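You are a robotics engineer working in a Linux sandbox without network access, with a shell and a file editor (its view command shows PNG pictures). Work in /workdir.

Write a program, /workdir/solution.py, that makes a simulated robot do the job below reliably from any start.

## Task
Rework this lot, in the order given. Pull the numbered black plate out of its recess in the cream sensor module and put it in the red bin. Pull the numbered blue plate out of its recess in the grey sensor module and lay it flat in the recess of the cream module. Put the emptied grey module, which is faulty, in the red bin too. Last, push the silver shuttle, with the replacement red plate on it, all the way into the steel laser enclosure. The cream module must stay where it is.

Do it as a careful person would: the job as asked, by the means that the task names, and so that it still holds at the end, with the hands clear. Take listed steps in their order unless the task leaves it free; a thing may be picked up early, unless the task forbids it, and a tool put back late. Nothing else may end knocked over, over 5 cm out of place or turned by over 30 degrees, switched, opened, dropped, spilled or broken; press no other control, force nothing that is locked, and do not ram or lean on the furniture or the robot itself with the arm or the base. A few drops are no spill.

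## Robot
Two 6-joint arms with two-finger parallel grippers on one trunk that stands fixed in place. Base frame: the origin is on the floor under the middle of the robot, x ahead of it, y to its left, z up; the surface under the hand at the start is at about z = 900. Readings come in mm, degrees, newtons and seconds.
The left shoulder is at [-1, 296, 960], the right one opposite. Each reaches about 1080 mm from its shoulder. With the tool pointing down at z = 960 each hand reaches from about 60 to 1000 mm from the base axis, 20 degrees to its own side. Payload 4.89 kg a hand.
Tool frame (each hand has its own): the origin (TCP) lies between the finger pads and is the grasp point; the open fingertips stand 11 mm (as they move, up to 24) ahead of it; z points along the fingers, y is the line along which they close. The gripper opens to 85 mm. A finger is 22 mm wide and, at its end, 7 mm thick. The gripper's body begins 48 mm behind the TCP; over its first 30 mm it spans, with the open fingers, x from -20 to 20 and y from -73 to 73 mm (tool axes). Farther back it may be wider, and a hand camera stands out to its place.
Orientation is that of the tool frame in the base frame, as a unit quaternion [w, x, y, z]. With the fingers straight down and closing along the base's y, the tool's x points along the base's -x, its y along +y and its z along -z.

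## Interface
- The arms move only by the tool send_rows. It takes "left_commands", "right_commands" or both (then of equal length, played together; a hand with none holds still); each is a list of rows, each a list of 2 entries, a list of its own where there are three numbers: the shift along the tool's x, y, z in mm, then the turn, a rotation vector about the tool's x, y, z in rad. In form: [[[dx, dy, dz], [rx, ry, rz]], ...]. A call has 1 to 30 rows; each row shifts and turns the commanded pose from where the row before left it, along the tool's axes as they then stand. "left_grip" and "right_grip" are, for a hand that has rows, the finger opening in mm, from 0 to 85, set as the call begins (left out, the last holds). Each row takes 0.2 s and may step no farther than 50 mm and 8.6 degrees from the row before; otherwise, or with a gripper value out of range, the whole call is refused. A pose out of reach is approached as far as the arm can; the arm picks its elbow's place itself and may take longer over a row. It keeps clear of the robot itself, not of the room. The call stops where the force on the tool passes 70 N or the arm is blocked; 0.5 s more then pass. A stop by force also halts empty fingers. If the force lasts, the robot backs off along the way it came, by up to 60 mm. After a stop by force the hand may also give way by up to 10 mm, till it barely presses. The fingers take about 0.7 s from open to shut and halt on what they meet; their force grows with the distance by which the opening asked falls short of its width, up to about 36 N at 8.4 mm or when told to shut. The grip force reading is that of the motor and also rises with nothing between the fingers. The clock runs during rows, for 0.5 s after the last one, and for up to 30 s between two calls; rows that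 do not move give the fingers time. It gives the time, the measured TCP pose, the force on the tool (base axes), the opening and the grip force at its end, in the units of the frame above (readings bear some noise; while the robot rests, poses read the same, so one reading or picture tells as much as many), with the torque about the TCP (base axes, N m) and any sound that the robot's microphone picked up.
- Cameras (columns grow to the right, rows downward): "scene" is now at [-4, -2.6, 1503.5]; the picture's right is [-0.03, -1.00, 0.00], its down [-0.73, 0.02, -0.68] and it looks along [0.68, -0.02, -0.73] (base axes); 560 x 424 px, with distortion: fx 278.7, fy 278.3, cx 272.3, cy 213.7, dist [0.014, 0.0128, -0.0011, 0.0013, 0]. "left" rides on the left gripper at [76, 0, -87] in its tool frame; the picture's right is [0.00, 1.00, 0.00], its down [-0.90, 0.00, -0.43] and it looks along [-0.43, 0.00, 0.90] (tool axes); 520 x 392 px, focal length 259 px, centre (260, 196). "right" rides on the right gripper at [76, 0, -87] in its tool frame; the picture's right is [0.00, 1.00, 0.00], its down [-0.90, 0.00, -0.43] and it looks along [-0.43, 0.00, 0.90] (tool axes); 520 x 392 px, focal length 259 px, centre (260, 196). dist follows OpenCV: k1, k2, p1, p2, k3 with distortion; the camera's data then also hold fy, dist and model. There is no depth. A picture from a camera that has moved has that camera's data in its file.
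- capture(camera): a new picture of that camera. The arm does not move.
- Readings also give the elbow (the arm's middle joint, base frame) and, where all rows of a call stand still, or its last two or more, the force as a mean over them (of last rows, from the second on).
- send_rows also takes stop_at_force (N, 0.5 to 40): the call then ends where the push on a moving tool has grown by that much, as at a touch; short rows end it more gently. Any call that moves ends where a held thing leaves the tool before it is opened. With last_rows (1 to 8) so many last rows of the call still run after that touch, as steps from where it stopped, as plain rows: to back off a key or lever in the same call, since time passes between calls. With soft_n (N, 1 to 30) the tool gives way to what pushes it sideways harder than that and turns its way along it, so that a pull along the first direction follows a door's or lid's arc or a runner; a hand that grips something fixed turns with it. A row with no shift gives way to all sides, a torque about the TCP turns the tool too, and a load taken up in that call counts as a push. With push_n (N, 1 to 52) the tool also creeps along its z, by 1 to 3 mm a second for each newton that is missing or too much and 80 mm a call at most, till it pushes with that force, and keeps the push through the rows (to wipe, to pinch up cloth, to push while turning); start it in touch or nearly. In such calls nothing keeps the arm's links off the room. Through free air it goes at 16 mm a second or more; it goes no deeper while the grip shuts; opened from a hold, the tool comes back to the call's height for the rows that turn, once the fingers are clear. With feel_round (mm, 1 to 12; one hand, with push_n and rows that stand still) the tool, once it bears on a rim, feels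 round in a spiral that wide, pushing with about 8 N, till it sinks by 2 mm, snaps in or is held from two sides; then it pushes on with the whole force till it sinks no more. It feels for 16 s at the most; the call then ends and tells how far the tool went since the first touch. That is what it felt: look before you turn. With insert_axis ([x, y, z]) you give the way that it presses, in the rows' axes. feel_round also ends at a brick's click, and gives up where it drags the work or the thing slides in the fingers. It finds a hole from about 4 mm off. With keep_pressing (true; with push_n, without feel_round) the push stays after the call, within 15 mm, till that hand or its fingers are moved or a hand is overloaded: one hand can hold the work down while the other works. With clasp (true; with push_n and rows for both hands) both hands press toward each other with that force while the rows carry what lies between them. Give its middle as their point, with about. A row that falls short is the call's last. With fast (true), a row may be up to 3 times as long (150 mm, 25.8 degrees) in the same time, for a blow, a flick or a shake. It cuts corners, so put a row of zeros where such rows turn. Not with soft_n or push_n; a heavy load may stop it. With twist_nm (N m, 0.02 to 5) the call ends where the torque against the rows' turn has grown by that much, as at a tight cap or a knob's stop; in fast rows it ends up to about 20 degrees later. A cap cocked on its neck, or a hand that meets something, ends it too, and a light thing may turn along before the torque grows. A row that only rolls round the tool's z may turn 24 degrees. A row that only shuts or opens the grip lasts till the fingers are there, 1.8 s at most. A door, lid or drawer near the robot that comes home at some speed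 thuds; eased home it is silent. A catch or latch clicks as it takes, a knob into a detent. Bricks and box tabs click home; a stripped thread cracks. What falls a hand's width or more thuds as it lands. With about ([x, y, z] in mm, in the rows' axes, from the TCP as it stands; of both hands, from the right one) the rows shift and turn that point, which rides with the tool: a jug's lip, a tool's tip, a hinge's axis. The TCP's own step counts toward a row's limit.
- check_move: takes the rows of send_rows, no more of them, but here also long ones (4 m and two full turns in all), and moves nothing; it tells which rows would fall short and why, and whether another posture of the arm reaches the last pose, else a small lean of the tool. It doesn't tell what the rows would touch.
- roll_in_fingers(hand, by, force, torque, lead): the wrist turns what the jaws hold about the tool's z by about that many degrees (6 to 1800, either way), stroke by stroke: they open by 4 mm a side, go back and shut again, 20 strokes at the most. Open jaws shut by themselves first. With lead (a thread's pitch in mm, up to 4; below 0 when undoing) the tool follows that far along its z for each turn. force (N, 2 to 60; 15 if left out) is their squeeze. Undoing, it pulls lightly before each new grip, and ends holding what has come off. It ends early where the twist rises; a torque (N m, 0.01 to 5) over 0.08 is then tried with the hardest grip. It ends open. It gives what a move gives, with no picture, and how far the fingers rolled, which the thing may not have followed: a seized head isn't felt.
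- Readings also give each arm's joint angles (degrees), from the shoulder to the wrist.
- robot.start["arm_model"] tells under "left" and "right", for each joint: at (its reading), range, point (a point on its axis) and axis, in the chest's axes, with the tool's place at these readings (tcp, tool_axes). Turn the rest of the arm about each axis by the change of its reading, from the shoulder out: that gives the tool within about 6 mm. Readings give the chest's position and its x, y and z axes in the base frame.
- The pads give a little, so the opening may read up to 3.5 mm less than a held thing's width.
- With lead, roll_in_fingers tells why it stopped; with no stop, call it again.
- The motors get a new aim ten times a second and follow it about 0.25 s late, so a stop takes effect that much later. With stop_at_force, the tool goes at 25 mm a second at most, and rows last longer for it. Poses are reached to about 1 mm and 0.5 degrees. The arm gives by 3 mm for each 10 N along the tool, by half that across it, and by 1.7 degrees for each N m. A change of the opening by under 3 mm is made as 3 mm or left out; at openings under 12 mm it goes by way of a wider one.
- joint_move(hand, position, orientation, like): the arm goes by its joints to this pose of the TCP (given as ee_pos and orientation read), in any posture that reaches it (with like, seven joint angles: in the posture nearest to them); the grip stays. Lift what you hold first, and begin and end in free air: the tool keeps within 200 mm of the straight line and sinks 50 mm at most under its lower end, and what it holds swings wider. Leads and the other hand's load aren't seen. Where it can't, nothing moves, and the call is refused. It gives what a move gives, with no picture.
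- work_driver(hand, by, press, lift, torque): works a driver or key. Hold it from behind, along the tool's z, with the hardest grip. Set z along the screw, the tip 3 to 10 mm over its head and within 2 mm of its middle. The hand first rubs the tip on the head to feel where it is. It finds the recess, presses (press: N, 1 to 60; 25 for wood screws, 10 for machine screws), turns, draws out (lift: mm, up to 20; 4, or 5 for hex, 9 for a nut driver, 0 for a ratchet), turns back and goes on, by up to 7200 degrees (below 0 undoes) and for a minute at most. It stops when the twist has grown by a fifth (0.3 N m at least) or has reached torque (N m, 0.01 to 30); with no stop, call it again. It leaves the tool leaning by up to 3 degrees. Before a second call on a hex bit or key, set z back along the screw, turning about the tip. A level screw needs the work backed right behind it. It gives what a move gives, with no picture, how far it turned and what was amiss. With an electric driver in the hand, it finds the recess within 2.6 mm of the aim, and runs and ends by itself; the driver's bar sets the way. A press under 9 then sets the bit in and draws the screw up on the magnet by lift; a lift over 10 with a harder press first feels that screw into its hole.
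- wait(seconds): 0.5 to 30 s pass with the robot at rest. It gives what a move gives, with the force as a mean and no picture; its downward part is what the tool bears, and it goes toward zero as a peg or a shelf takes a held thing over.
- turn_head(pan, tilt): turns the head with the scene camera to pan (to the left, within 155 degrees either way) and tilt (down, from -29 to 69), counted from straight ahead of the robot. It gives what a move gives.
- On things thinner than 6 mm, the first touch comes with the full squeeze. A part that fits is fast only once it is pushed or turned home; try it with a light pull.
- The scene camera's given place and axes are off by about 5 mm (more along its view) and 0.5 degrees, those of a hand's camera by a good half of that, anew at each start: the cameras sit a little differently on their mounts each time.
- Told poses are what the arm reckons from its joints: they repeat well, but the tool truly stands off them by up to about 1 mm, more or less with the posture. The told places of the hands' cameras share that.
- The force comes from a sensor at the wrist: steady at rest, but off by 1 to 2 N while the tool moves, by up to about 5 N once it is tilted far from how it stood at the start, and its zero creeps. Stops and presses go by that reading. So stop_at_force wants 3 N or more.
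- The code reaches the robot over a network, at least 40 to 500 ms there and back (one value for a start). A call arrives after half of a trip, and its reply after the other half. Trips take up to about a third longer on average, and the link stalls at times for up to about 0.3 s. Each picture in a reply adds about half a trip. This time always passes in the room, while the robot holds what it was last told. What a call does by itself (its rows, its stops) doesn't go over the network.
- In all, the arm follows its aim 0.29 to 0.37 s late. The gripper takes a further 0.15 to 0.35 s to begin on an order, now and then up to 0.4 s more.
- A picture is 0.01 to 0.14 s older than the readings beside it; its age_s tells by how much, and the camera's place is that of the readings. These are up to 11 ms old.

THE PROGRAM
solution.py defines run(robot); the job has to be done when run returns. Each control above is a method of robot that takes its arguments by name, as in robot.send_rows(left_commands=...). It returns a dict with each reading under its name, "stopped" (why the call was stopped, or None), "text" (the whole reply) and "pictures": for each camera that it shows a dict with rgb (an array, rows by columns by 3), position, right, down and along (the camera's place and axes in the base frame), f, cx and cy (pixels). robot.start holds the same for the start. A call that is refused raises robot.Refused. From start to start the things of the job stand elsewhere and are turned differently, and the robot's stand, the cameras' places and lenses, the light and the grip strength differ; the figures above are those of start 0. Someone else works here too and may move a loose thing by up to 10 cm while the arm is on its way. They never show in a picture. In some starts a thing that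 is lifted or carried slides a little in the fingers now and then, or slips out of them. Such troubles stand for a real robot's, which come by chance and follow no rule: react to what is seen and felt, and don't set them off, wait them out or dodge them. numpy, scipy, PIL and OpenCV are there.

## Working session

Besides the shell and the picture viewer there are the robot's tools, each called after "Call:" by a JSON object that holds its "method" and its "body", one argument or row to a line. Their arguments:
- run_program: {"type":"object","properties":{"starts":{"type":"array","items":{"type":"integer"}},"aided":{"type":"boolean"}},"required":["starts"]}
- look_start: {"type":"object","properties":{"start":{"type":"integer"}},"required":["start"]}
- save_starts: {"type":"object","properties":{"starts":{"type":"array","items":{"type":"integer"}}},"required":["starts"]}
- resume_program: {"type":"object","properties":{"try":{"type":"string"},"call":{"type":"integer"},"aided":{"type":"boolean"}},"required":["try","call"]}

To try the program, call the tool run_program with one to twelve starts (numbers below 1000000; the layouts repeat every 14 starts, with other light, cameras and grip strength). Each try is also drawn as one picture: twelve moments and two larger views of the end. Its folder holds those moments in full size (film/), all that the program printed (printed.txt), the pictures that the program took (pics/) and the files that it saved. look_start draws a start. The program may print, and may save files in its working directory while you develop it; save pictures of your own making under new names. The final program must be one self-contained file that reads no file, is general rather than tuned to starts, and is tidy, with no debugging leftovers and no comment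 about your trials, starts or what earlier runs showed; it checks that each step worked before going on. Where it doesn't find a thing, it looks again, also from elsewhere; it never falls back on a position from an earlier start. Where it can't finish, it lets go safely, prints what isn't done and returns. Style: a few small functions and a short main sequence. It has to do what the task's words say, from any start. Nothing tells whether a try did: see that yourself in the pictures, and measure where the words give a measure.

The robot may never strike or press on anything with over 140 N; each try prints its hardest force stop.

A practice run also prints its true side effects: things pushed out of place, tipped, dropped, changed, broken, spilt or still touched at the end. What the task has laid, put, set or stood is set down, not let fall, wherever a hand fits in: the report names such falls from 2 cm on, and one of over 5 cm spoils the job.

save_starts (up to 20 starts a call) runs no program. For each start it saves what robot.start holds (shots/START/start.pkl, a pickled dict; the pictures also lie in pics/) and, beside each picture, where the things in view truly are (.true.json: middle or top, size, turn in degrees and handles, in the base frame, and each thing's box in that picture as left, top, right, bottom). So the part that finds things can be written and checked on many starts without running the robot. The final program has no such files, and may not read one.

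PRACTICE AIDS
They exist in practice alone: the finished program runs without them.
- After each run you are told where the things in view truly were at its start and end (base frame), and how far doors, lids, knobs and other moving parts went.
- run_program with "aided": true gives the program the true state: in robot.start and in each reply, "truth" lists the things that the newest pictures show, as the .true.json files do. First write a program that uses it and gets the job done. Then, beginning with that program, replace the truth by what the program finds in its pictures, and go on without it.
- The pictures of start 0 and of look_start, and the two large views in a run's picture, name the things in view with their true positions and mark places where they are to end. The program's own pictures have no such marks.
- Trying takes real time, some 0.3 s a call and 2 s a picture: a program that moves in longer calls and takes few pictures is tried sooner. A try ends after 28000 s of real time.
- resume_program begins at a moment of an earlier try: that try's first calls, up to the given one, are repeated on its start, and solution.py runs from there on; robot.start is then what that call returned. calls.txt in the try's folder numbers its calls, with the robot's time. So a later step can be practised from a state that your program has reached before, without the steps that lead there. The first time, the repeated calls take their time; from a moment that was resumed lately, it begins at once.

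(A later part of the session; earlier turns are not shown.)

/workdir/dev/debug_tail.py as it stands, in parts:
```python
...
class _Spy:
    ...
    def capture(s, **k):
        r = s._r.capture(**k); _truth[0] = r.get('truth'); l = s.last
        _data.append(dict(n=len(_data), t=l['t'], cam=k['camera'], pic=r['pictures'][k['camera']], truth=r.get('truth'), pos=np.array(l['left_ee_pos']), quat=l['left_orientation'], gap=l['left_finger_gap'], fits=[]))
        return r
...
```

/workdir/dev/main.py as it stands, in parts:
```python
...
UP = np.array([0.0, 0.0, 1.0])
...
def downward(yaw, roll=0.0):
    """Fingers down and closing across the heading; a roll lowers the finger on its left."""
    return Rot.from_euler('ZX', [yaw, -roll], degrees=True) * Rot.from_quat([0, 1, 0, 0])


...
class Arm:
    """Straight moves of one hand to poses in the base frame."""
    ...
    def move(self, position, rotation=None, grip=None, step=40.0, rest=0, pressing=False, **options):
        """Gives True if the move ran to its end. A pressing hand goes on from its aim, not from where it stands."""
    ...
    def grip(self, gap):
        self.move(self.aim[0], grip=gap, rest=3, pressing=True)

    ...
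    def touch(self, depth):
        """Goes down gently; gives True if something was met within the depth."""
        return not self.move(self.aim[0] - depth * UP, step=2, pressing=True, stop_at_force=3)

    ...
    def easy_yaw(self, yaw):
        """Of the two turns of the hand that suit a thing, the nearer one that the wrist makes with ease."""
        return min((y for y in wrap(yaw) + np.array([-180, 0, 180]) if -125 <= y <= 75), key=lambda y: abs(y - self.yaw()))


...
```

Call:
{"method": "resume_program", "body": {
  "try": "013_start6",
  "call": 36,
  "aided": true
}}

```text
start 6: the program ran to its end; ended at 72 s after 11 calls; force stops 0; side effects: marked was dropped, not set down; marked plate was let fall 11 cm into its place; picture: runs/014_start6/film.png
truly, at the start (base frame, mm): marked plate middle [475.0, 201.0, 923.0], turned -90.0 degrees; reject bin middle [807.0, 261.0, 945.0], turned 88.0 degrees; marked plate middle [640.0, -20.0, 925.0], turned -90.0 degrees; recess of the cream module top [475.0, 201.0, 922.0], turned -90.0 degrees; sensor module middle [640.0, -20.0, 913.0], turned -90.0 degrees; marking shuttle middle [661.0, -284.0, 948.0], slid to 150.0 (shut 0.0, open 150.0); sensor module middle [475.0, 201.0, 911.0], turned -90.0 degrees; laser shutter middle [664.0, -381.0, 1098.0], slid to 99.2 (shut 0.0, open 100.0); blank plate middle [660.0, -320.0, 955.0], turned -90.0 degrees
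truly, at the end (base frame, mm): marked plate middle [607.0, 227.0, 901.0], turned -87.0 degrees; reject bin middle [807.0, 261.0, 945.0], turned 88.0 degrees; marked plate middle [640.0, -20.0, 925.0], turned -90.0 degrees; recess of the cream module top [474.0, 201.0, 922.0], turned -90.0 degrees; sensor module middle [640.0, -20.0, 913.0], turned -90.0 degrees; marking shuttle middle [661.0, -284.0, 948.0], slid to 150.0 (shut 0.0, open 150.0); sensor module middle [474.0, 201.0, 911.0], turned -90.0 degrees; left lid screw of the cream module middle [474.0, 265.0, 928.0], turned to 0.0 degrees (shut 0.0, open 1800.0); left lid screw of the grey module middle [640.0, 44.0, 930.0], turned to 0.0 degrees (shut 0.0, open 1800.0); right lid screw of the cream module middle [474.0, 137.0, 928.0], turned to 0.0 degrees (shut 0.0, open 1800.0); blue slotted tray middle [647.0, 517.0, 930.0], turned -90.0 degrees; black feed box middle [729.0, 537.0, 935.0], turned -90.0 degrees; electric screwdriver middle [925.0, -69.0, 1102.0], turned -90.0 degrees
truly, parts that move: marking shuttle slides from 0 (shut) to 150 (open) mm: 150 at the start, 150 to 150 on the way, 150 at the end; laser shutter slides from 0 (shut) to 100 (open) mm: 99.2 at the start, 99.2 to 99.2 on the way, 99.2 at the end; left lid screw of the cream module turns from 0 (shut) to 1800 (open) degrees: 0 at the start, 0 to 0 on the way, 0 at the end; right lid screw of the cream module turns from 0 (shut) to 1800 (open) degrees: 0 at the start, 0 to 0 on the way, 0 at the end; left lid screw of the grey module turns from 0 (shut) to 1800 (open) degrees: 0 at the start, 0 to 0 on the way, 0 at the end
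[473.0 201.6 960.4] in hand [ 0.3 -0.0 12.4] tilt 2 gap 50.0
[ 473.5  201.6 1000.4] in hand [ 0.3 -0.5 12.4] tilt 2 gap 50.0
[ 473.2  201.6 1045.3] in hand [ 0.3 -0.2 13.3] tilt 2 gap 50.0
[ 526.9  212.3 1044.9] in hand [-0.4  0.0 15.9] tilt 0 gap 50.0
[ 581.3  221.8 1045.3] in hand [ 0.2 -0.3 16.3] tilt 0 gap 50.0
[ 634.4  231.1 1044.2] in hand [ -5.0 -27.1 143.2] tilt 0 gap 39.2
```

```bash
cd /workdir && ls runs/010_start4 runs/014_start6 runs/011_start10; tail -3 runs/010_start4/calls.txt; cat runs/014_start6/calls.txt | tail -14; head -c 600 runs/011_start10/printed.txt
```

```text
runs/010_start4:
calls.txt
data.pkl
film
film.png
log.txt
pics
printed.txt
solution.py

runs/011_start10:
calls.txt
film
film.png
log.txt
pics
printed.txt
solution.py

runs/014_start6:
calls.txt
film
film.png
pics
printed.txt
solution.py
63 84.7 s send_rows
64 84.7 s capture
65 84.9 s capture
34 61.0 s send_rows
35 63.0 s send_rows
36 64.3 s send_rows
37 64.4 s capture
38 65.6 s send_rows
39 65.7 s capture
40 67.1 s send_rows
41 67.2 s capture
42 68.6 s send_rows
43 68.7 s capture
44 70.1 s send_rows
45 70.2 s capture
46 71.5 s send_rows
47 71.6 s capture
```

```bash
cd /workdir && grep -n " 94\.[0-9] s" runs/013_start13/calls.txt; cat > dev/x_pinch.py <<'E'

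def run(robot):
    np.set_printoptions(precision=1, suppress=True, floatmode='fixed')
    arm = Arm(robot, 'left'); log = open('log.txt', 'w')
    def plate():
        T = robot.capture(camera='left')['truth']
        return min([t for t in T if t['name'] == 'marked plate'], key=lambda t: np.linalg.norm(arm.position - t['centre']))
    arm.move([*arm.position[:2], 1010], step=20); arm.move([500, 40, 1010], step=25); arm.move([500, 40, 935], step=20); arm.touch(25); arm.grip(60)
    c = np.array([500, 40, 901.]); yaw = -90
    variants = [(0, 40), (2, 40), (5, 40), (0, 46), (2, 46), (5, 46), (9, 40), (9, 46)]
    res = {v: '' for v in variants}
    for rep in range(3):
        for press, gap in variants:
            arm.move([c[0], c[1], 945], downward(yaw), grip=58, rest=1)
            t = plate(); c = np.array(t['centre'], float); yaw = arm.easy_yaw(t['yaw'])
            arm.move([c[0], c[1], 927], downward(yaw), rest=1); arm.touch(15); z0 = arm.position[2]
            if press: arm.move(arm.aim[0] - press * UP, step=3, pressing=True)
            arm.grip(gap); g1 = arm.gap; z1 = arm.position[2]
            arm.move([*arm.position[:2], z0 + 8], step=4, pressing=True); g2 = arm.gap
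            if gap > 40: arm.grip(40)
            g3 = arm.gap
            arm.move(arm.position + [10, 0, 0]); arm.move(arm.position + [-10, 0, 0])
            ok = arm.gap > 47.5
            res[press, gap] += '+' if ok else '-'
            print(press, gap, 'z', round(z0, 1), round(z1, 1), 'gaps', g1, g2, g3, arm.gap, file=log, flush=True)
            if ok: arm.touch(15)
            arm.grip(58)
    print(res)
E
cat dev/main.py dev/x_pinch.py > solution.py
```

```text
50:50 94.2 s send_rows
```

```bash
cd /workdir; ls dev runs | head -80; cat dev/main.py
```

```text
dev:
aided1.py
base.py
build.sh
debug_tail.py
dump.py
geo.py
main.py
mont.py
ov.py
rect.py
refit.py
see.py
t_coarse.py
t_fine.py
t_layers.py
x_drop.py
x_pinch.py

runs:
002_start0
003_start0
004_start0
005_start0
006_start0
006_start1
006_start6
007_start6
008_start0
008_start6
009_start2
010_start0
010_start1
010_start2
010_start3
010_start4
010_start5
011_start0
011_start10
011_start4
011_start7
011_start8
011_start9
012_start13
012_start6
013_start13
013_start6
014_start6
"""Rework a lot of sensor modules with the left arm, guided by its hand camera and by touch.

Lengths are in mm and angles in degrees. The pose of a thing is [x, y, z, yaw, pitch, roll] of the middle
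of its top in the base frame; its own x runs along its length.
"""
import itertools

import cv2
import numpy as np
from scipy.spatial.transform import Rotation as Rot

UP = np.array([0.0, 0.0, 1.0])
TRAVEL = 145      # height of the TCP over the table for looking and carrying
OVERHANG = 7.5    # how far a plate is slid off the middle of its module to get a finger beside it
HAND_ROOM = 82    # free width that the rocking hand needs beside the middle of a module
HANDLE = 179      # from the shuttle's handle to the middle of the red plate
STROKE = 150      # the shuttle's way into the enclosure
TRIES = 8
ROLLS = {'cream module': 8, 'grey module': 11}    # rocking angle; the nest leaves less room for it
LOOKOUTS = ((470, 110, 0), (560, 40, -90), (520, 240, 0), (600, 160, 45))    # x, y and yaw of the hand


class Unfinished(Exception):
    """A step cannot be completed."""


class Slipped(Exception):
    """The held thing has left the fingers."""


# ---------------------------------------------------------------- geometry

def heading(yaw):
    return np.array([np.cos(np.radians(yaw)), np.sin(np.radians(yaw)), 0.0])


def wrap(angle, period=180):
    return (angle + period / 2) % period - period / 2


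def turn_of(pose):
    return Rot.from_euler('ZYX', pose[..., 3:], degrees=True)


def point_of(pose, along=0.0, across=0.0):
    return pose[:3] + along * heading(pose[3]) + across * heading(pose[3] + 90)


def local(pose, points):
    """Points as (along, across, up) from a level thing."""
    return (points - pose[:3]) @ np.array([heading(pose[3]), heading(pose[3] + 90), UP]).T


def apart(one, other):
    return np.linalg.norm(one[:2] - other[:2])


def tilt_of(pose):
    return np.hypot(pose[4], pose[5])


def ramp(value, low, high):
    return np.clip((value - low) / (high - low), 0, 1)


# ---------------------------------------------------------------- what the things look like
# A model is a list of (picture layer, wanted or not, points on the thing).

def outline(length, width, offsets, z=0.0, keep=lambda x, y: True, spacing=6.0):
    """Points along the sides of a rectangle, moved outward by each of the offsets."""
    points = []
    for d, side in itertools.product(offsets, (-0.5, 0.5)):
        points += [(x, side * (width + 2 * d), z) for x in np.linspace(4 - length / 2, length / 2 - 4, round(length / spacing))
                   if keep(x, side * width)]
        points += [(side * (length + 2 * d), y, z) for y in np.linspace(4 - width / 2, width / 2 - 4, round(width / spacing))
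                   if keep(side * length, y)]
    return np.array(points)


def edge(layer, length, width, depths, **options):
    """A rectangle that has the layer inside and not outside."""
    return [(layer, True, outline(length, width, [-d for d in depths], **options)),
            (layer, False, outline(length, width, depths, **options))]


def patch(length, width, x=0.0, y=0.0, z=0.0):
    return np.array([(x + a * length, y + b * width, z) for a in np.linspace(-.5, .5, 6) for b in np.linspace(-.5, .5, 3)])


def plate_look(colour):
    """A numbered plate: white text and a thin white border line on its colour."""
    beside_line = outline(98.4, 39.6, [-2, 2, 4])
    return {'rough': edge(colour, 112, 52, [4], spacing=12) + [('text', True, patch(30, 22, x)) for x in (-20, 20)]
            + [(colour, False, patch(4, 40, x)) for x in (-62, 62)],
            'fine': [('line', True, outline(98.4, 39.6, [0], spacing=1.5)), ('light', False, beside_line), (colour, True, beside_line)],
            'levels': (25, 4), 'spread': [3, 3, 3, 2, 3, 3], 'sure': 0.35}


def module_look(in_nest):
    """A module: two pale end pads, with or without the nest's blue blocks beside it."""
    nest = [('blue', in_nest, np.vstack([patch(50, 0, y=y, z=-12) for y in (-40, 40)]))]
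    return {'rough': [('pale', True, patch(6, 40, x)) for x in (-64, 64)] + nest
            + [('pale', False, outline(142, 54, [d], spacing=12)) for d in (4, 9)],
            'fine': edge('light', 142, 54, [.6, 1.5, 3], keep=lambda x, y: abs(x) > 58 and abs(y) > 9, spacing=2.5) + nest,
            'levels': (24.5,) if in_nest else (26.5,), 'spread': [2, 2, 0 if in_nest else 3, 1.5, 0, 0], 'sure': 0.45}


def bin_look():
    """The bin from above: its rim, which is lower at the front, between two posts."""
    pieces = [edge('red', 198, 139, [.7, 2, 5], keep=lambda x, y: x > -99),
              edge('red', 198, 139, [.7, 2, 5], keep=lambda x, y: x == -99 and abs(y) > 61, spacing=1),
              edge('red', 194, 125, [.7, 2, 5], z=-37, keep=lambda x, y: x == -97)]
    return {'rough': [('red', True, patch(150, 100))] + edge('red', 198, 139, [9], spacing=16),
            'fine': [('red', inside, np.vstack([piece[not inside][2] for piece in pieces])) for inside in (True, False)],
            'levels': (90,), 'spread': [4, 4, 2, 2, 0, 0], 'sure': 0.35}


LOOKS = {
    'black plate': plate_look('black'),
    'blue plate': plate_look('blue'),
    'cream module': module_look(True),
    'grey module': module_look(False),
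    'nest': {'rough': [('blue', True, patch(70, 8, y=y)) for y in (-39, 39)] + [('blue', False, patch(130, 40))]
             + [('blue', True, patch(12, 34, x)) for x in (-84, 84)], 'levels': (14,)},
    'red plate': {'rough': edge('red', 110, 50, [6], spacing=12) + edge('red', 110, 50, [12], spacing=12),
                  'fine': edge('red', 110, 50, [1, 3]), 'levels': (57,), 'spread': [3, 3, 0, 2, 0, 0], 'sure': 0.6},
    'bin': bin_look(),
}


def layers_of(rgb):
    """Maps from 0 to 1 of the colours and of local contrast, little affected by the exposure."""
    r, g, b = cv2.split(cv2.GaussianBlur(rgb.astype(np.float32), (0, 0), .7) + 12)
    grey = np.minimum(np.minimum(r, g), b)
    white = float(np.percentile(grey, 98))
    low, high = cv2.erode(grey, np.ones((25, 25))), cv2.dilate(grey, np.ones((25, 25)))
    red = ramp((r - g - 1.5 * np.maximum(g - b, 0)) / r, .15, .4)
    blue = ramp((b - np.maximum(r, .9 * g)) / b, .2, .35)
    neutral = 1 - np.maximum(np.maximum(red, blue), ramp((g - r) / g, .12, .25))
    pale = neutral * ramp(grey / white, .4, .55)
    strokes, line = (cv2.morphologyEx(grey, cv2.MORPH_TOPHAT, np.ones((size, size))) for size in (11, 5))
    return {'red': red, 'blue': blue, 'black': neutral - pale, 'pale': pale,
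            'light': (grey - low) / np.maximum(high - low, 40), 'line': ramp(line / (high - low + 20), 0, .3),
            'text': ramp(cv2.GaussianBlur(strokes, (0, 0), 3) / white, .03, .15)}


class View:
    """One picture, in which models are matched."""

    def __init__(self, picture, camera_shift=0.0):
        lens = np.array([[picture['f'], 0, picture['cx']], [0, picture['f'], picture['cy']], [0, 0, 1]])
        self.matrix = lens @ np.array([picture['right'], picture['down'], picture['along']])
        self.origin = np.array(picture['position'], float) + camera_shift
        self.size = picture['rgb'].shape[1::-1]
        self.layers = layers_of(picture['rgb'])
        self.random = np.random.default_rng(0)

    def rate(self, model, poses):
        """How well the model fits at each of the poses, from 0 to 1."""
        turns = (self.matrix @ turn_of(poses).as_matrix()).astype(np.float32)
        shifts = ((poses[:, :3] - self.origin) @ self.matrix.T).astype(np.float32)
        score = 1
        for layer, wanted, points in model:
            u, v, w = np.moveaxis(turns @ points.T.astype(np.float32) + shifts[:, :, None], 1, 0)
            w = np.maximum(w, 1)
            share = cv2.remap(self.layers[layer], u / w, v / w, cv2.INTER_LINEAR).mean(1)
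            score = score * (share if wanted else 1 - share)
        return score

    def refine(self, model, pose, spread, rounds=16, first=3000):
        """Cross-entropy search round a pose; gives (score, pose)."""
        cloud = pose + self.random.normal(size=(first, 6)) * spread
        for _ in range(rounds):
            best = cloud[np.argsort(self.rate(model, cloud))[-50:]]
            pose = best.mean(0)
            cloud = pose + self.random.normal(size=(400, 50)) @ (best - pose) * .165
        return self.rate(model, pose[None])[0], pose

    def scan(self, model, centre, reach):
        """The three likeliest (score, pose) of a level thing within reach of a centre, the best first."""
        steps, yaws = np.arange(-reach, reach + 1, 7.0), np.arange(0, 180, 12)
        poses = np.array([(centre[0] + x, centre[1] + y, centre[2], 0, 0, 0) for x in steps for y in steps])
        seen = (poses[:, :3] - self.origin) @ self.matrix.T
        poses = poses[np.all((seen[:, :2] > 0) & (seen[:, :2] < seen[:, 2:] * self.size), 1)]
        if not len(poses):
            return []
        scores = np.array([self.rate(model, poses + [0, 0, 0, yaw, 0, 0]) for yaw in yaws])
        poses[:, 3], scores, found = yaws[scores.argmax(0)], scores.max(0), []
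        for _ in range(3):
            best = poses[scores.argmax()]
            found.append(self.refine(model, best, [4, 4, 0, 6, 0, 0], rounds=4, first=400))
            scores[np.linalg.norm(poses[:, :2] - best[:2], axis=1) < 40] = -1
        return sorted(found, key=lambda item: -item[0])

    def fit(self, name, guesses):
        """The exact pose of a thing that is near one of the guesses, or None."""
        look = LOOKS[name]
        flips = (0, 180) if name == 'bin' else (0,)
        fits = [self.refine(look['fine'], guess + [0, 0, 0, flip, 0, 0], look['spread']) for guess in guesses for flip in flips]
        score, pose = max(fits, key=lambda item: item[0], default=(0, None))
        return pose if score > look['sure'] else None


# ---------------------------------------------------------------- the arm

def downward(yaw, roll=0.0):
    """Fingers down and closing across the heading; a roll lowers the finger on its left."""
    return Rot.from_euler('ZX', [yaw, -roll], degrees=True) * Rot.from_quat([0, 1, 0, 0])


def tip_reach(gap):
    """How far the fingertips stand ahead of the TCP at an opening."""
    return np.sqrt(57.15 ** 2 - (gap / 2 - 5.2) ** 2) - 32.2


class Arm:
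    """Straight moves of one hand to poses in the base frame."""

    def __init__(self, robot, side):
        self.robot, self.side, self.loaded = robot, side, False
        self.read(robot.start)
        self.aim = self.position, self.rotation

    def read(self, reply):
        w, x, y, z = reply[self.side + '_orientation']
        self.position, self.rotation = np.array(reply[self.side + '_ee_pos'], float), Rot.from_quat([x, y, z, w])
        self.gap = reply[self.side + '_finger_gap']

    def move(self, position, rotation=None, grip=None, step=40.0, rest=0, pressing=False, **options):
        """Gives True if the move ran to its end. A pressing hand goes on from its aim, not from where it stands."""
        start, turn = self.aim if pressing else (self.position, self.rotation)
        position, rotation = np.array(position, float), self.aim[1] if rotation is None else rotation
        shift, twist = position - start, (turn.inv() * rotation).as_rotvec()
        count = int(np.ceil(max(1, np.linalg.norm(shift) / step, np.degrees(np.linalg.norm(twist)) / 8)))
        rows = [[(turn * Rot.from_rotvec(twist * i / count)).inv().apply(shift / count).tolist(), (twist / count).tolist()]
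                for i in range(count)] + [[[0, 0, 0], [0, 0, 0]]] * rest
        if grip is not None:
            options[self.side + '_grip'] = float(grip)
        for i in range(0, len(rows), 30):
            reply = self.robot.send_rows(**{self.side + '_commands': rows[i:i + 30]}, **options)
            self.read(reply)
            self.aim = (self.position, self.rotation) if reply['stopped'] else (position, rotation)
            if self.loaded and self.gap < 47.5:
                self.loaded = False
                raise Slipped
            if reply['stopped']:
                return False
        return True

    def grip(self, gap):
        self.move(self.aim[0], grip=gap, rest=3, pressing=True)

    def take_hold(self):
        self.grip(40)
        self.loaded = True

    def let_go(self):
        self.loaded = False
        self.grip(self.gap + 6)

    def touch(self, depth):
        """Goes down gently; gives True if something was met within the depth."""
        return not self.move(self.aim[0] - depth * UP, step=2, pressing=True, stop_at_force=3)

    def tip_height(self):
        """The height of the higher fingertip."""
        return max((self.position + self.rotation.apply([0, y * self.gap, tip_reach(self.gap)]))[2] for y in (-.5, .5))

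    def yaw(self):
        x, y, _ = self.rotation.apply([-1, 0, 0])
        return np.degrees(np.arctan2(y, x))

    def easy_yaw(self, yaw):
        """Of the two turns of the hand that suit a thing, the nearer one that the wrist makes with ease."""
        return min((y for y in wrap(yaw) + np.array([-180, 0, 180]) if -125 <= y <= 75), key=lambda y: abs(y - self.yaw()))


# ---------------------------------------------------------------- finding things

class Station:
    """The working arm, the newest picture, and where the things were last seen."""

    def __init__(self, robot):
        self.robot, self.arm = robot, Arm(robot, 'left')
        self.table, self.camera_shift = 900.0, np.zeros(3)
        self.places, self.view = {}, None

    def snap(self, camera='left'):
        shift = self.arm.rotation.apply(self.camera_shift) if camera == 'left' else 0.0
        self.view = View(self.robot.capture(camera=camera)['pictures'][camera], shift)
        return self.view

    def rise(self):
        if self.arm.position[2] < self.table + TRAVEL - 5:
            self.arm.move([*self.arm.position[:2], self.table + TRAVEL], step=20)

    def hover(self, place, yaw, higher=0.0):
        """Takes the hand over a place, clear of the things on the bench; an empty hand opens."""
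        arm = self.arm
        self.rise()
        if abs(yaw - arm.yaw()) > 170:
            arm.move(arm.position, downward((yaw + arm.yaw()) / 2))
        arm.move([place[0], place[1], self.table + TRAVEL + higher], downward(yaw),
                 grip=None if arm.loaded else 85, step=25 if arm.loaded else 40, rest=1)

    def guesses(self, name, centre, reach, least=0.0):
        """Likely poses of a thing in the newest picture, the best first."""
< truncated lines 357-359 >
...a item: -item[0]) if score > least][:3]

    def survey(self, least):
        """Finds things roughly, anywhere on the bench, going from lookout to lookout till each has its least score."""
        missing = list(least)
        for (x, y, yaw), camera in itertools.product(LOOKOUTS, ('left', 'scene')):
            if camera == 'left':
                self.hover((x, y), yaw, higher=185)
            self.snap(camera)
            for name in list(missing):
                for pose in self.guesses(name, (600, 50), 450, least[name])[:1]:
                    self.places[name] = pose
                    missing.remove(name)
            if not missing:
                return
        raise Unfinished('not found: ' + ', '.join(missing))

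    def find(self, name, turn=0):
        """Follows a thing from where it was last seen till it lies right under the hand; gives its pose."""
        arm, last, guess = self.arm, self.places[name], self.places[name]
        for other_side in (0, 90, 45, 135):
            for _ in range(4):
                self.hover(guess, arm.easy_yaw(guess[3] + turn))
                pose = self.snap().fit(name, [guess] + self.guesses(name, guess, 120))
                if pose is None:
                    break
                self.places[name] = guess = pose
                if apart(pose, arm.position) < 12 and abs(wrap(pose[3] + turn - arm.yaw())) < 12:
                    return pose
            self.hover(last, arm.easy_yaw(last[3] + other_side), higher=170)
            self.snap()
            guess = (self.guesses(name, last, 170, 0.1) + [last])[0]
        raise Unfinished(f'the {name} was not found')

    def module_under(self, plate):
        """Name and pose of the module that a plate lies on in the newest picture, turned the way of the hand."""
        for name in ('cream module', 'grey module'):
            level = np.array([*plate[:2], self.table + LOOKS[name]['levels'][0], plate[3], 0, 0])
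            module = self.view.fit(name, [level] + self.guesses(name, plate, 35)[:1])
            if module is not None and abs(plate[2] - module[2]) < 8 and abs(wrap(plate[3] - module[3])) < 20:
                module[3] = self.arm.easy_yaw(module[3])
                self.places[name] = module
                return name, module
        return None, None

    def in_hand(self, name):
        """The pose of the held thing in the newest picture; unseen, it is taken to sit in the middle of the grip."""
        guesses = [np.array([*self.arm.position - depth * UP, self.arm.yaw(), 0, 0]) for depth in (12, 6, 18)]
        pose = self.view.fit(name, guesses)
        return guesses[0] if pose is None else pose


def calibrate(station):
    """Learns how the hand camera sits and how high the table is, from two opposite views of the black plate and a touch."""
    arm = station.arm
    first, rotation = station.find('black plate'), arm.rotation
    station.hover(first, arm.yaw() - np.copysign(180, arm.yaw()))
    second = station.snap().fit('black plate', [first])
    if second is None:
        raise Unfinished('the black plate was not seen from its other end')
    middle = (first[:3] + second[:3]) / 2
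    arm.grip(20)
    arm.move(middle + (tip_reach(20) + 10) * UP, step=25, rest=1)
    if not arm.touch(22):
        raise Unfinished('the black plate was not felt where it was seen')
    middle[2] = arm.tip_height()
    station.camera_shift = rotation.inv().apply(middle - first[:3])
    station.table = middle[2] - 24.5
    station.places['black plate'][:3] = middle


# ---------------------------------------------------------------- picking up

def bin_beside(station, module):
    """How far across from the middle of a module the bin's rim is, at the place of the hand; signed."""
    bin_ = station.places['bin']
    rim = local(module, bin_[:3] + turn_of(bin_).apply(outline(198, 139, [0], spacing=3)))
    beside = rim[np.abs(rim[:, 0]) < 20, 1]
    return min(beside, key=abs, default=np.copysign(999, rim[:, 1].mean()))


def make_room(station, module):
    """Slides the bin a little aside if the hand would brush it at this module; gives True if the hand has left."""
    arm = station.arm
    if abs(bin_beside(station, module)) >= HAND_ROOM:
        return False
    bin_ = station.find('bin')
    beside = bin_beside(station, module)
    if abs(beside) < HAND_ROOM:
        wall = min((point_of(bin_, across=y) for y in (-68, 68)), key=lambda point: apart(point, station.places['blue plate']))
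        shift = np.copysign(min(HAND_ROOM + 4 - abs(beside), 38), beside) * heading(module[3] + 90)
        arm.move([*wall[:2], arm.position[2]], downward(arm.easy_yaw(bin_[3])), grip=26, rest=4)
        if arm.move(wall + 2 * UP, step=5, stop_at_force=5):
            arm.grip(0)
            arm.move(arm.aim[0] + shift, step=4, rest=1, pressing=True, stop_at_force=15)
            arm.grip(20)
        station.find('bin')
    return True


def fingers_at(module, side, along, across, z, roll, gap):
    """The TCP pose with the fingertips' middle over a point of a module and the higher tip at z."""
    rotation = downward(module[3], side * roll)
    tips = point_of(module, along, side * across)
    tips[2] = z - gap / 2 * abs(np.sin(np.radians(roll)))
    return tips - rotation.apply([0, 0, tip_reach(gap)]), rotation


def slide_plate(station, name, module, side, goal):
    """Drags a plate with one fingertip to the middle of its recess, or `goal` to one side of that."""
    arm, plate = station.arm, station.places[name]
    arm.grip(56)
    arm.move(*fingers_at(module, side, 0, 12, plate[2] + 14, 6, 56), step=25, rest=1)
    for _ in range(4):
        plate = station.snap().fit(name, [plate, station.places[name]])
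        if plate is None:
            return False
        along, across, _ = local(module, plate[:3]) * [1, side, 1]
        if abs(along) < 1.5 and abs(across - goal) < 1.5:
            return True
        start = 12 + max(across, 0)
        arm.move(*fingers_at(module, side, along, start, plate[2] + 5, 6, 56), step=10, rest=1)
        if not arm.touch(12):
            return False
        pressed = arm.tip_height() - 1
        arm.move(*fingers_at(module, side, along, start, pressed, 6, 56), pressing=True)
        arm.move(*fingers_at(module, side, 0, start + goal - across, pressed, 6, 56), step=3, rest=1, pressing=True)
        arm.move(arm.aim[0] + 8 * UP, pressing=True, rest=1)
        plate = np.array([*point_of(module, 0, side * goal), module[3], 0, 0])
    return False


def rock_out(arm, module, side, roll):
    """Takes a plate that overhangs its module: each finger in turn dips past the lid's edge, for a deep grip."""
    def go(across, z, lean, gap=50, **options):
        arm.move(*fingers_at(module, side, 0, across, z, lean, gap), **options)

    lid = module[2] - 3
    go(6, lid + 6, roll, gap=56, rest=1)
    if not arm.touch(11) or arm.tip_height() > lid + 2.2:
        return False
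    lid = arm.tip_height()
    arm.grip(46)
    go(6, lid - .7, 0, pressing=True)
    go(-6, lid - .5, 0, step=5, pressing=True)
    go(-6, lid - 1.5, -roll, rest=3, pressing=True)
    arm.take_hold()
    go(0, lid + 20, 0, step=10)
    return True


def pinch_up(arm, plate):
    """Takes a plate from a flat top by its edges, with the fingertips pressed on that top."""
    arm.grip(58)
    arm.move(plate[:3] + (tip_reach(58) + 10) * UP, downward(arm.easy_yaw(plate[3])), step=5, stop_at_force=5)
    if not arm.touch(20):
        return False
    arm.take_hold()
    arm.move(arm.position + 20 * UP, step=5)
    return True


def away_from_bin(station, module):
    return -np.sign(bin_beside(station, module))


def take_plate(station, name):
    """Picks up the plate under the hand; gives True if it is held."""
    plate = station.places[name]
    base, module = station.module_under(plate)
    if module is None:
        return pinch_up(station.arm, plate)
    if make_room(station, module):
        return False
    side = away_from_bin(station, module)
    return slide_plate(station, name, module, side, OVERHANG) and rock_out(station.arm, module, side, ROLLS[base])


def take_module(station, name):
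    """Picks up the module under the hand; gives True if it is held."""
    arm, module = station.arm, station.places[name]
    if make_room(station, module):
        return False
    arm.grip(68)
    arm.move(module[:3] + (tip_reach(68) + 12) * UP, downward(arm.easy_yaw(module[3])), step=25, rest=1)
    again = station.snap().fit(name, [module])
    if again is None or apart(again, module) > 4:
        return False
    if not arm.move(module[:3] + (tip_reach(54) - 16) * UP, step=5, stop_at_force=6):
        return False
    arm.take_hold()
    return True


# ---------------------------------------------------------------- putting down

def put_in_bin(station, name):
    """Sets the held thing down in the middle of the bin: a plate crosswise, a module lengthwise."""
    arm, turn = station.arm, 90 if 'plate' in name else 0
    for _ in range(3):
        bin_ = station.find('bin', turn)
        load = station.in_hand(name)
        hanging = max(tip_reach(arm.gap), arm.position[2] - load[2] + (3 if turn else 27))
        along = local(np.array([*arm.position, arm.yaw()]), load[:3])[0]
        yaw = arm.easy_yaw(bin_[3] + turn)
        x, y, _ = bin_[:3] - along * heading(yaw)
        arm.move([x, y, arm.position[2]], downward(yaw), step=25, rest=1)
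        if arm.move([x, y, station.table + 18 + hanging], step=5, stop_at_force=5) and arm.touch(30):
            station.places[name] = np.array([*bin_[:2], arm.position[2] - 20, yaw, 0, 0])
            arm.let_go()
            return
    raise Unfinished(f'the {name} meets something on its way into the bin')


def lay_in_recess(station, name):
    """Lays the held plate into the recess of the cream module."""
    arm, cream = station.arm, station.places['cream module']
    station.hover(cream, arm.easy_yaw(cream[3]))
    arm.move(cream[:3] + (tip_reach(50) + 14) * UP, step=15, rest=1)
    station.snap()
    plate = station.in_hand(name)
    arm.move(arm.position + (cream[:3] - plate[:3]) * [1, 1, 0] - 6 * UP, downward(arm.yaw() + wrap(cream[3] - plate[3])), rest=1)
    arm.touch(18)
    station.places[name] = cream.copy()
    arm.let_go()


def lies_in_bin(station, name):
    bin_ = station.view.fit('bin', [station.places['bin']])
    return bin_ is not None and bool(np.all(np.abs(local(bin_, station.places[name][:3]) + 60 * UP) < [80, 55, 45]))


def lies_in_recess(station, name):
    """Tells whether the plate lies flat in the cream module; one that is a little off is slid into place."""
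    for _ in range(3):
        plate = station.places[name]
        base, module = station.module_under(plate)
        if base != 'cream module' or abs(wrap(plate[3] - module[3])) > 3.5:
            return False
        if np.all(np.abs(local(module, plate[:3])) < [1.7, 2.0, 2.5]):
            return True
        slide_plate(station, name, module, away_from_bin(station, module), 0)
        station.find(name)
    return False


# ---------------------------------------------------------------- the steps

def transfer(station, name, take, put, is_there):
    """Takes a thing and puts it down, again from wherever it falls, till it is seen where it belongs."""
    arm = station.arm
    for attempt in range(TRIES + 1):
        station.find(name)
        if is_there(station, name):
            return
        try:
            if attempt < TRIES and take(station, name):
                put(station, name)
        except Slipped:
            station.places[name] = np.array([*arm.position[:2], station.places[name][2], arm.yaw(), 0, 0])
    raise Unfinished(f'the {name} could not be put in its place')


def prepare(station):
    Arm(station.robot, 'right').move([230, -320, 1280], downward(0))
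    station.survey({'nest': 0.09, 'blue plate': 0.55, 'bin': 0.45, 'red plate': 0.7})
    station.places['black plate'] = station.places['nest'] + [0, 0, 10, 0, 0, 0]
    calibrate(station)
    station.find('bin')


def bin_black_plate(station):
    transfer(station, 'black plate', take_plate, put_in_bin, lies_in_bin)


def move_blue_plate(station):
    transfer(station, 'blue plate', take_plate, lay_in_recess, lies_in_recess)


def bin_grey_module(station):
    transfer(station, 'grey module', take_module, put_in_bin, lies_in_bin)


def see_shuttle(station, guess):
    """The pose of the red plate, turned toward the enclosure, from over the bench in front of it."""
    guess[3] += 180 * (local(guess, station.places['nest'][:3])[0] > 0)
    for back, higher in ((HANDLE - 30, 40), (HANDLE, 90), (HANDLE + 60, 40)):
        station.hover(point_of(station.places['red plate'], -back), wrap(guess[3], 360), higher)
        plate = station.snap().fit('red plate', [guess] + station.guesses('red plate', guess, 60)[:1])
        if plate is not None:
            plate[3] = guess[3] + wrap(plate[3] - guess[3])
            return plate
    raise Unfinished('the shuttle was not found')


def push_shuttle(station):
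    """Pushes the shuttle by its handle, with shut fingers, till it stands at its stop."""
    arm = station.arm
    plate = station.places['red plate'] = see_shuttle(station, station.places['red plate'])
    start, way = point_of(plate, -HANDLE - 45), heading(plate[3])
    start[2] = station.table + 95
    arm.move(start + 60 * UP, downward(wrap(plate[3], 360)), grip=0, rest=3)
    if not arm.move(start, step=5, stop_at_force=6):
        raise Unfinished("the way to the shuttle's handle is blocked")
    for _ in range(10):
        if not arm.move(arm.aim[0] + 21 * way, step=4, pressing=True, stop_at_force=12):
            break
    pushed = (arm.position - start) @ way - 21.5
    arm.move(arm.position - 30 * way, step=10)
    station.hover(arm.position, arm.yaw(), 40)
    home = np.array([*point_of(plate, STROKE), *plate[3:]])
    if abs(pushed - STROKE) > 12 or station.snap().rate([('red', True, patch(30, 30, -30))], home[None])[0] < 0.6:
        raise Unfinished('the shuttle did not go all the way in')


def withdraw(station):
    """Sets down what is still held, and takes the hand clear."""
    arm = station.arm
    try:
        if arm.loaded:
            arm.move([*arm.position[:2], station.table + 15], step=3, stop_at_force=4)
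            arm.let_go()
    except Slipped:
        print('What the hand held has slipped out.')
    station.hover((450, 100), -45, higher=150)


def run(robot):
    station = Station(robot)
    steps = [(prepare, 'finding the things'), (bin_black_plate, 'black plate into the bin'),
             (move_blue_plate, 'blue plate into the cream module'), (bin_grey_module, 'grey module into the bin'),
             (push_shuttle, 'shuttle into the enclosure')]
    try:
        while steps:
            steps[0][0](station)
            del steps[0]
    except (Unfinished, robot.Refused) as trouble:
        print(f'Stopped: {trouble}. Not done: ' + '; '.join(title for _, title in steps) + '.')
    withdraw(station)
```

```bash
cd /workdir; cat dev/x_pinch.py; cat dev/debug_tail.py; cat dev/build.sh
```

```text
def run(robot):
    np.set_printoptions(precision=1, suppress=True, floatmode='fixed')
    arm = Arm(robot, 'left'); log = open('log.txt', 'w')
    def plate():
        T = robot.capture(camera='left')['truth']
        return min([t for t in T if t['name'] == 'marked plate'], key=lambda t: np.linalg.norm(arm.position - t['centre']))
    arm.move([*arm.position[:2], 1010], step=20); arm.move([500, 40, 1010], step=25); arm.move([500, 40, 935], step=20); arm.touch(25); arm.grip(60)
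    c = np.array([500, 40, 901.]); yaw = -90
    variants = [(0, 40), (2, 40), (5, 40), (0, 46), (2, 46), (5, 46), (9, 40), (9, 46)]
    res = {v: '' for v in variants}
    for rep in range(3):
        for press, gap in variants:
            arm.move([c[0], c[1], 945], downward(yaw), grip=58, rest=1)
            t = plate(); c = np.array(t['centre'], float); yaw = arm.easy_yaw(t['yaw'])
            arm.move([c[0], c[1], 927], downward(yaw), rest=1); arm.touch(15); z0 = arm.position[2]
            if press: arm.move(arm.aim[0] - press * UP, step=3, pressing=True)
            arm.grip(gap); g1 = arm.gap; z1 = arm.position[2]
            arm.move([*arm.position[:2], z0 + 8], step=4, pressing=True); g2 = arm.gap
            if gap > 40: arm.grip(40)
            g3 = arm.gap
            arm.move(arm.position + [10, 0, 0]); arm.move(arm.position + [-10, 0, 0])
            ok = arm.gap > 47.5
            res[press, gap] += '+' if ok else '-'
            print(press, gap, 'z', round(z0, 1), round(z1, 1), 'gaps', g1, g2, g3, arm.gap, file=log, flush=True)
            if ok: arm.touch(15)
            arm.grip(58)
    print(res)


# ================= development wrapper =================
import pickle as _pk, functools as _ft, traceback as _tb
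_log = open('log.txt', 'w'); _data = []; _t = [0.0]; _truth = [None]
np.set_printoptions(precision=1, suppress=True, floatmode='fixed', linewidth=200)
def _P(*a): print(f'{_t[0]:6.1f}', *a, file=_log, flush=True)
class _Spy:
    def __init__(s, r): s._r = r; s.start = s.last = r.start; s.Refused = r.Refused
    def send_rows(s, **k):
        r = s.last = s._r.send_rows(**k); _t[0] = r['t']
        h = [l.strip() for l in r['text'].split('\n') if 'heard' in l]
        if r['stopped'] or h: _P('    stop' if r['stopped'] else '    sound', (r['stopped'] or '')[:70] if 'as was asked' not in (r['stopped'] or '') else 'touch', h or '', np.array(r['left_ee_pos']), 'gap', r['left_finger_gap'], 'F', r['left_ft_force'])
        return r
    def capture(s, **k):
        r = s._r.capture(**k); _truth[0] = r.get('truth'); l = s.last
        _data.append(dict(n=len(_data), t=l['t'], cam=k['camera'], pic=r['pictures'][k['camera']], truth=r.get('truth'), pos=np.array(l['left_ee_pos']), quat=l['left_orientation'], gap=l['left_finger_gap'], fits=[]))
        return r
    def __getattr__(s, n): return getattr(s._r, n)
_TN = {'black plate': ('marked plate', 1.5), 'blue plate': ('marked plate', 1.5), 'cream module': ('sensor module', 13.5), 'grey module': ('sensor module', 13.5), 'bin': ('reject bin', 45), 'red plate': ('blank plate', 2)}
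_fit, _refine = View.fit, View.refine
def _refine2(self, *a, **k):
    o = _refine(self, *a, **k); self.scores = getattr(self, 'scores', []) + [o[0]]; return o
def _fit2(self, name, guesses):
    self.scores = []; p = _fit(self, name, guesses); e = ''
    _data[-1]['origin'] = self.origin; _data[-1]['fits'].append((name, [g.copy() for g in guesses], None if p is None else p.copy()))
    ts = [t for t in (_truth[0] or []) if t['name'] == _TN[name][0]]
    if p is not None and ts:
        t = min(ts, key=lambda t: np.linalg.norm(p[:3] - t['centre']))
        e = f"err {p[:3] - t['centre'] - UP * _TN[name][1]} yaw {wrap(p[3] - t['yaw'] - 90 * (name == 'bin')):.1f} tilt {t['tilt']}"
    _P(f'  #{len(_data) - 1} fit', name, p, 'score', ' '.join(f'{x:.2f}' for x in sorted(self.scores)[::-1][:4]), e)
    return p
View.fit, View.refine = _fit2, _refine2
def _trace(f):
    @_ft.wraps(f)
    def g(*a, **k):
        _P(f.__name__, *[x for x in a if isinstance(x, (str, int, float))])
        try: o = f(*a, **k)
        except Exception as e: _P(f.__name__, 'RAISED', repr(e)); raise
        if isinstance(o, (bool, np.bool_)): _P(f.__name__, '->', o)
        if f.__name__ == 'calibrate': _P('shift', a[0].camera_shift, 'table', round(a[0].table, 1), {k: v[:4] for k, v in a[0].places.items()})
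        return o
    return g
for _n in 'calibrate make_room slide_plate rock_out pinch_up take_module put_in_bin lay_in_recess lies_in_bin lies_in_recess push_shuttle withdraw'.split():
    if _n in globals(): globals()[_n] = _trace(globals()[_n])
_run = run
def run(robot):
    try: _run(_Spy(robot))
    except Exception: _P(_tb.format_exc()); raise
    finally: _pk.dump(_data, open('data.pkl', 'wb'))
cd /workdir && cat dev/main.py "$@" dev/debug_tail.py > solution.py && python -m pyflakes dev/main.py 2>/dev/null; python -c "import ast;ast.parse(open('/workdir/solution.py').read())"
```

Call:
{"method": "resume_program", "body": {
  "try": "013_start13",
  "call": 50,
  "aided": true
}}

```text
start 13: the program ran to its end; ended at 471 s after 262 calls; force stops 0; side effects: none; picture: runs/015_start13/film.png
truly, at the start (base frame, mm): marked plate middle [475.0, 251.0, 923.0], turned -90.0 degrees; reject bin middle [641.0, 247.0, 945.0], turned 71.0 degrees; marked plate middle [640.0, 30.0, 925.0], turned -90.0 degrees; recess of the cream module top [475.0, 251.0, 922.0], turned -90.0 degrees; sensor module middle [640.0, 30.0, 913.0], turned -90.0 degrees; marking shuttle middle [661.0, -234.0, 948.0], slid to 150.0 (shut 0.0, open 150.0); sensor module middle [475.0, 251.0, 911.0], turned -90.0 degrees; laser shutter middle [664.0, -331.0, 1098.0], slid to 99.2 (shut 0.0, open 100.0); blank plate middle [660.0, -270.0, 955.0], turned -90.0 degrees; right lid screw of the cream module middle [475.0, 187.0, 928.0], turned to 0.0 degrees (shut 0.0, open 1800.0)
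truly, at the end (base frame, mm): marked plate middle [520.0, 38.0, 901.0], turned -89.0 degrees; reject bin middle [670.0, 247.0, 945.0], turned 72.0 degrees; marked plate middle [640.0, 30.0, 925.0], turned -90.0 degrees; recess of the cream module top [474.0, 251.0, 922.0], turned -90.0 degrees; sensor module middle [640.0, 30.0, 913.0], turned -90.0 degrees; marking shuttle middle [661.0, -234.0, 948.0], slid to 150.0 (shut 0.0, open 150.0); sensor module middle [474.0, 251.0, 911.0], turned -90.0 degrees; blank plate middle [660.0, -270.0, 955.0], turned -90.0 degrees; laser shutter middle [664.0, -331.0, 1098.0], slid to 99.2 (shut 0.0, open 100.0)
truly, parts that move: marking shuttle slides from 0 (shut) to 150 (open) mm: 150 at the start, 150 to 150 on the way, 150 at the end; laser shutter slides from 0 (shut) to 100 (open) mm: 99.2 at the start, 99.2 to 99.2 on the way, 99.2 at the end; right lid screw of the cream module turns from 0 (shut) to 1800 (open) degrees: 0 at the start, 0 to 0 on the way, 0 at the end; right lid screw of the grey module turns from 0 (shut) to 1800 (open) degrees: 0 at the start, 0 to 0 on the way, 0 at the end
{(0, 40): '+++', (2, 40): '+++', (5, 40): '+++', (0, 46): '---', (2, 46): '---', (5, 46): '---', (9, 40): '+-+', (9, 46): '---'}
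```

```bash
cd /workdir; cat runs/015_start13/log.txt | cut -c1-160 | grep -v stop | head -40
```

```text
0 40 z 919.5 921.2 gaps 50.0 50.0 50.0 50.0
2 40 z 919.2 921.0 gaps 50.0 50.0 50.0 50.0
5 40 z 919.4 921.0 gaps 50.0 50.0 50.0 50.0
0 46 z 919.2 920.8 gaps 50.0 45.5 40.5 40.5
2 46 z 919.2 920.9 gaps 50.0 45.5 40.5 40.5
5 46 z 919.1 920.9 gaps 50.0 46.0 40.0 40.0
9 40 z 919.4 921.0 gaps 50.0 50.0 50.0 50.0
9 46 z 919.3 920.9 gaps 50.0 45.5 40.8 40.8
0 40 z 919.0 921.2 gaps 50.0 50.0 50.0 50.0
2 40 z 919.2 920.9 gaps 50.0 50.0 50.0 50.0
5 40 z 919.1 921.0 gaps 50.0 50.0 50.0 50.0
0 46 z 919.4 921.1 gaps 50.0 45.5 40.5 40.5
2 46 z 919.4 920.9 gaps 50.0 46.0 40.0 40.0
5 46 z 919.2 920.8 gaps 50.0 46.0 40.0 40.0
9 40 z 919.5 920.9 gaps 50.0 39.2 39.2 39.2
9 46 z 919.2 920.8 gaps 50.0 45.2 40.5 40.5
0 40 z 919.1 921.2 gaps 50.0 50.0 50.0 50.0
2 40 z 919.1 921.0 gaps 50.0 50.0 50.0 50.0
5 40 z 919.2 921.0 gaps 50.0 50.0 50.0 50.0
0 46 z 919.1 921.1 gaps 50.0 45.5 40.5 40.5
2 46 z 919.4 921.0 gaps 50.0 45.2 40.0 40.0
5 46 z 919.1 920.8 gaps 50.0 44.8 40.0 40.0
9 40 z 919.2 920.9 gaps 50.0 50.0 50.0 50.0
9 46 z 919.4 920.8 gaps 50.0 45.5 40.5 40.5
```

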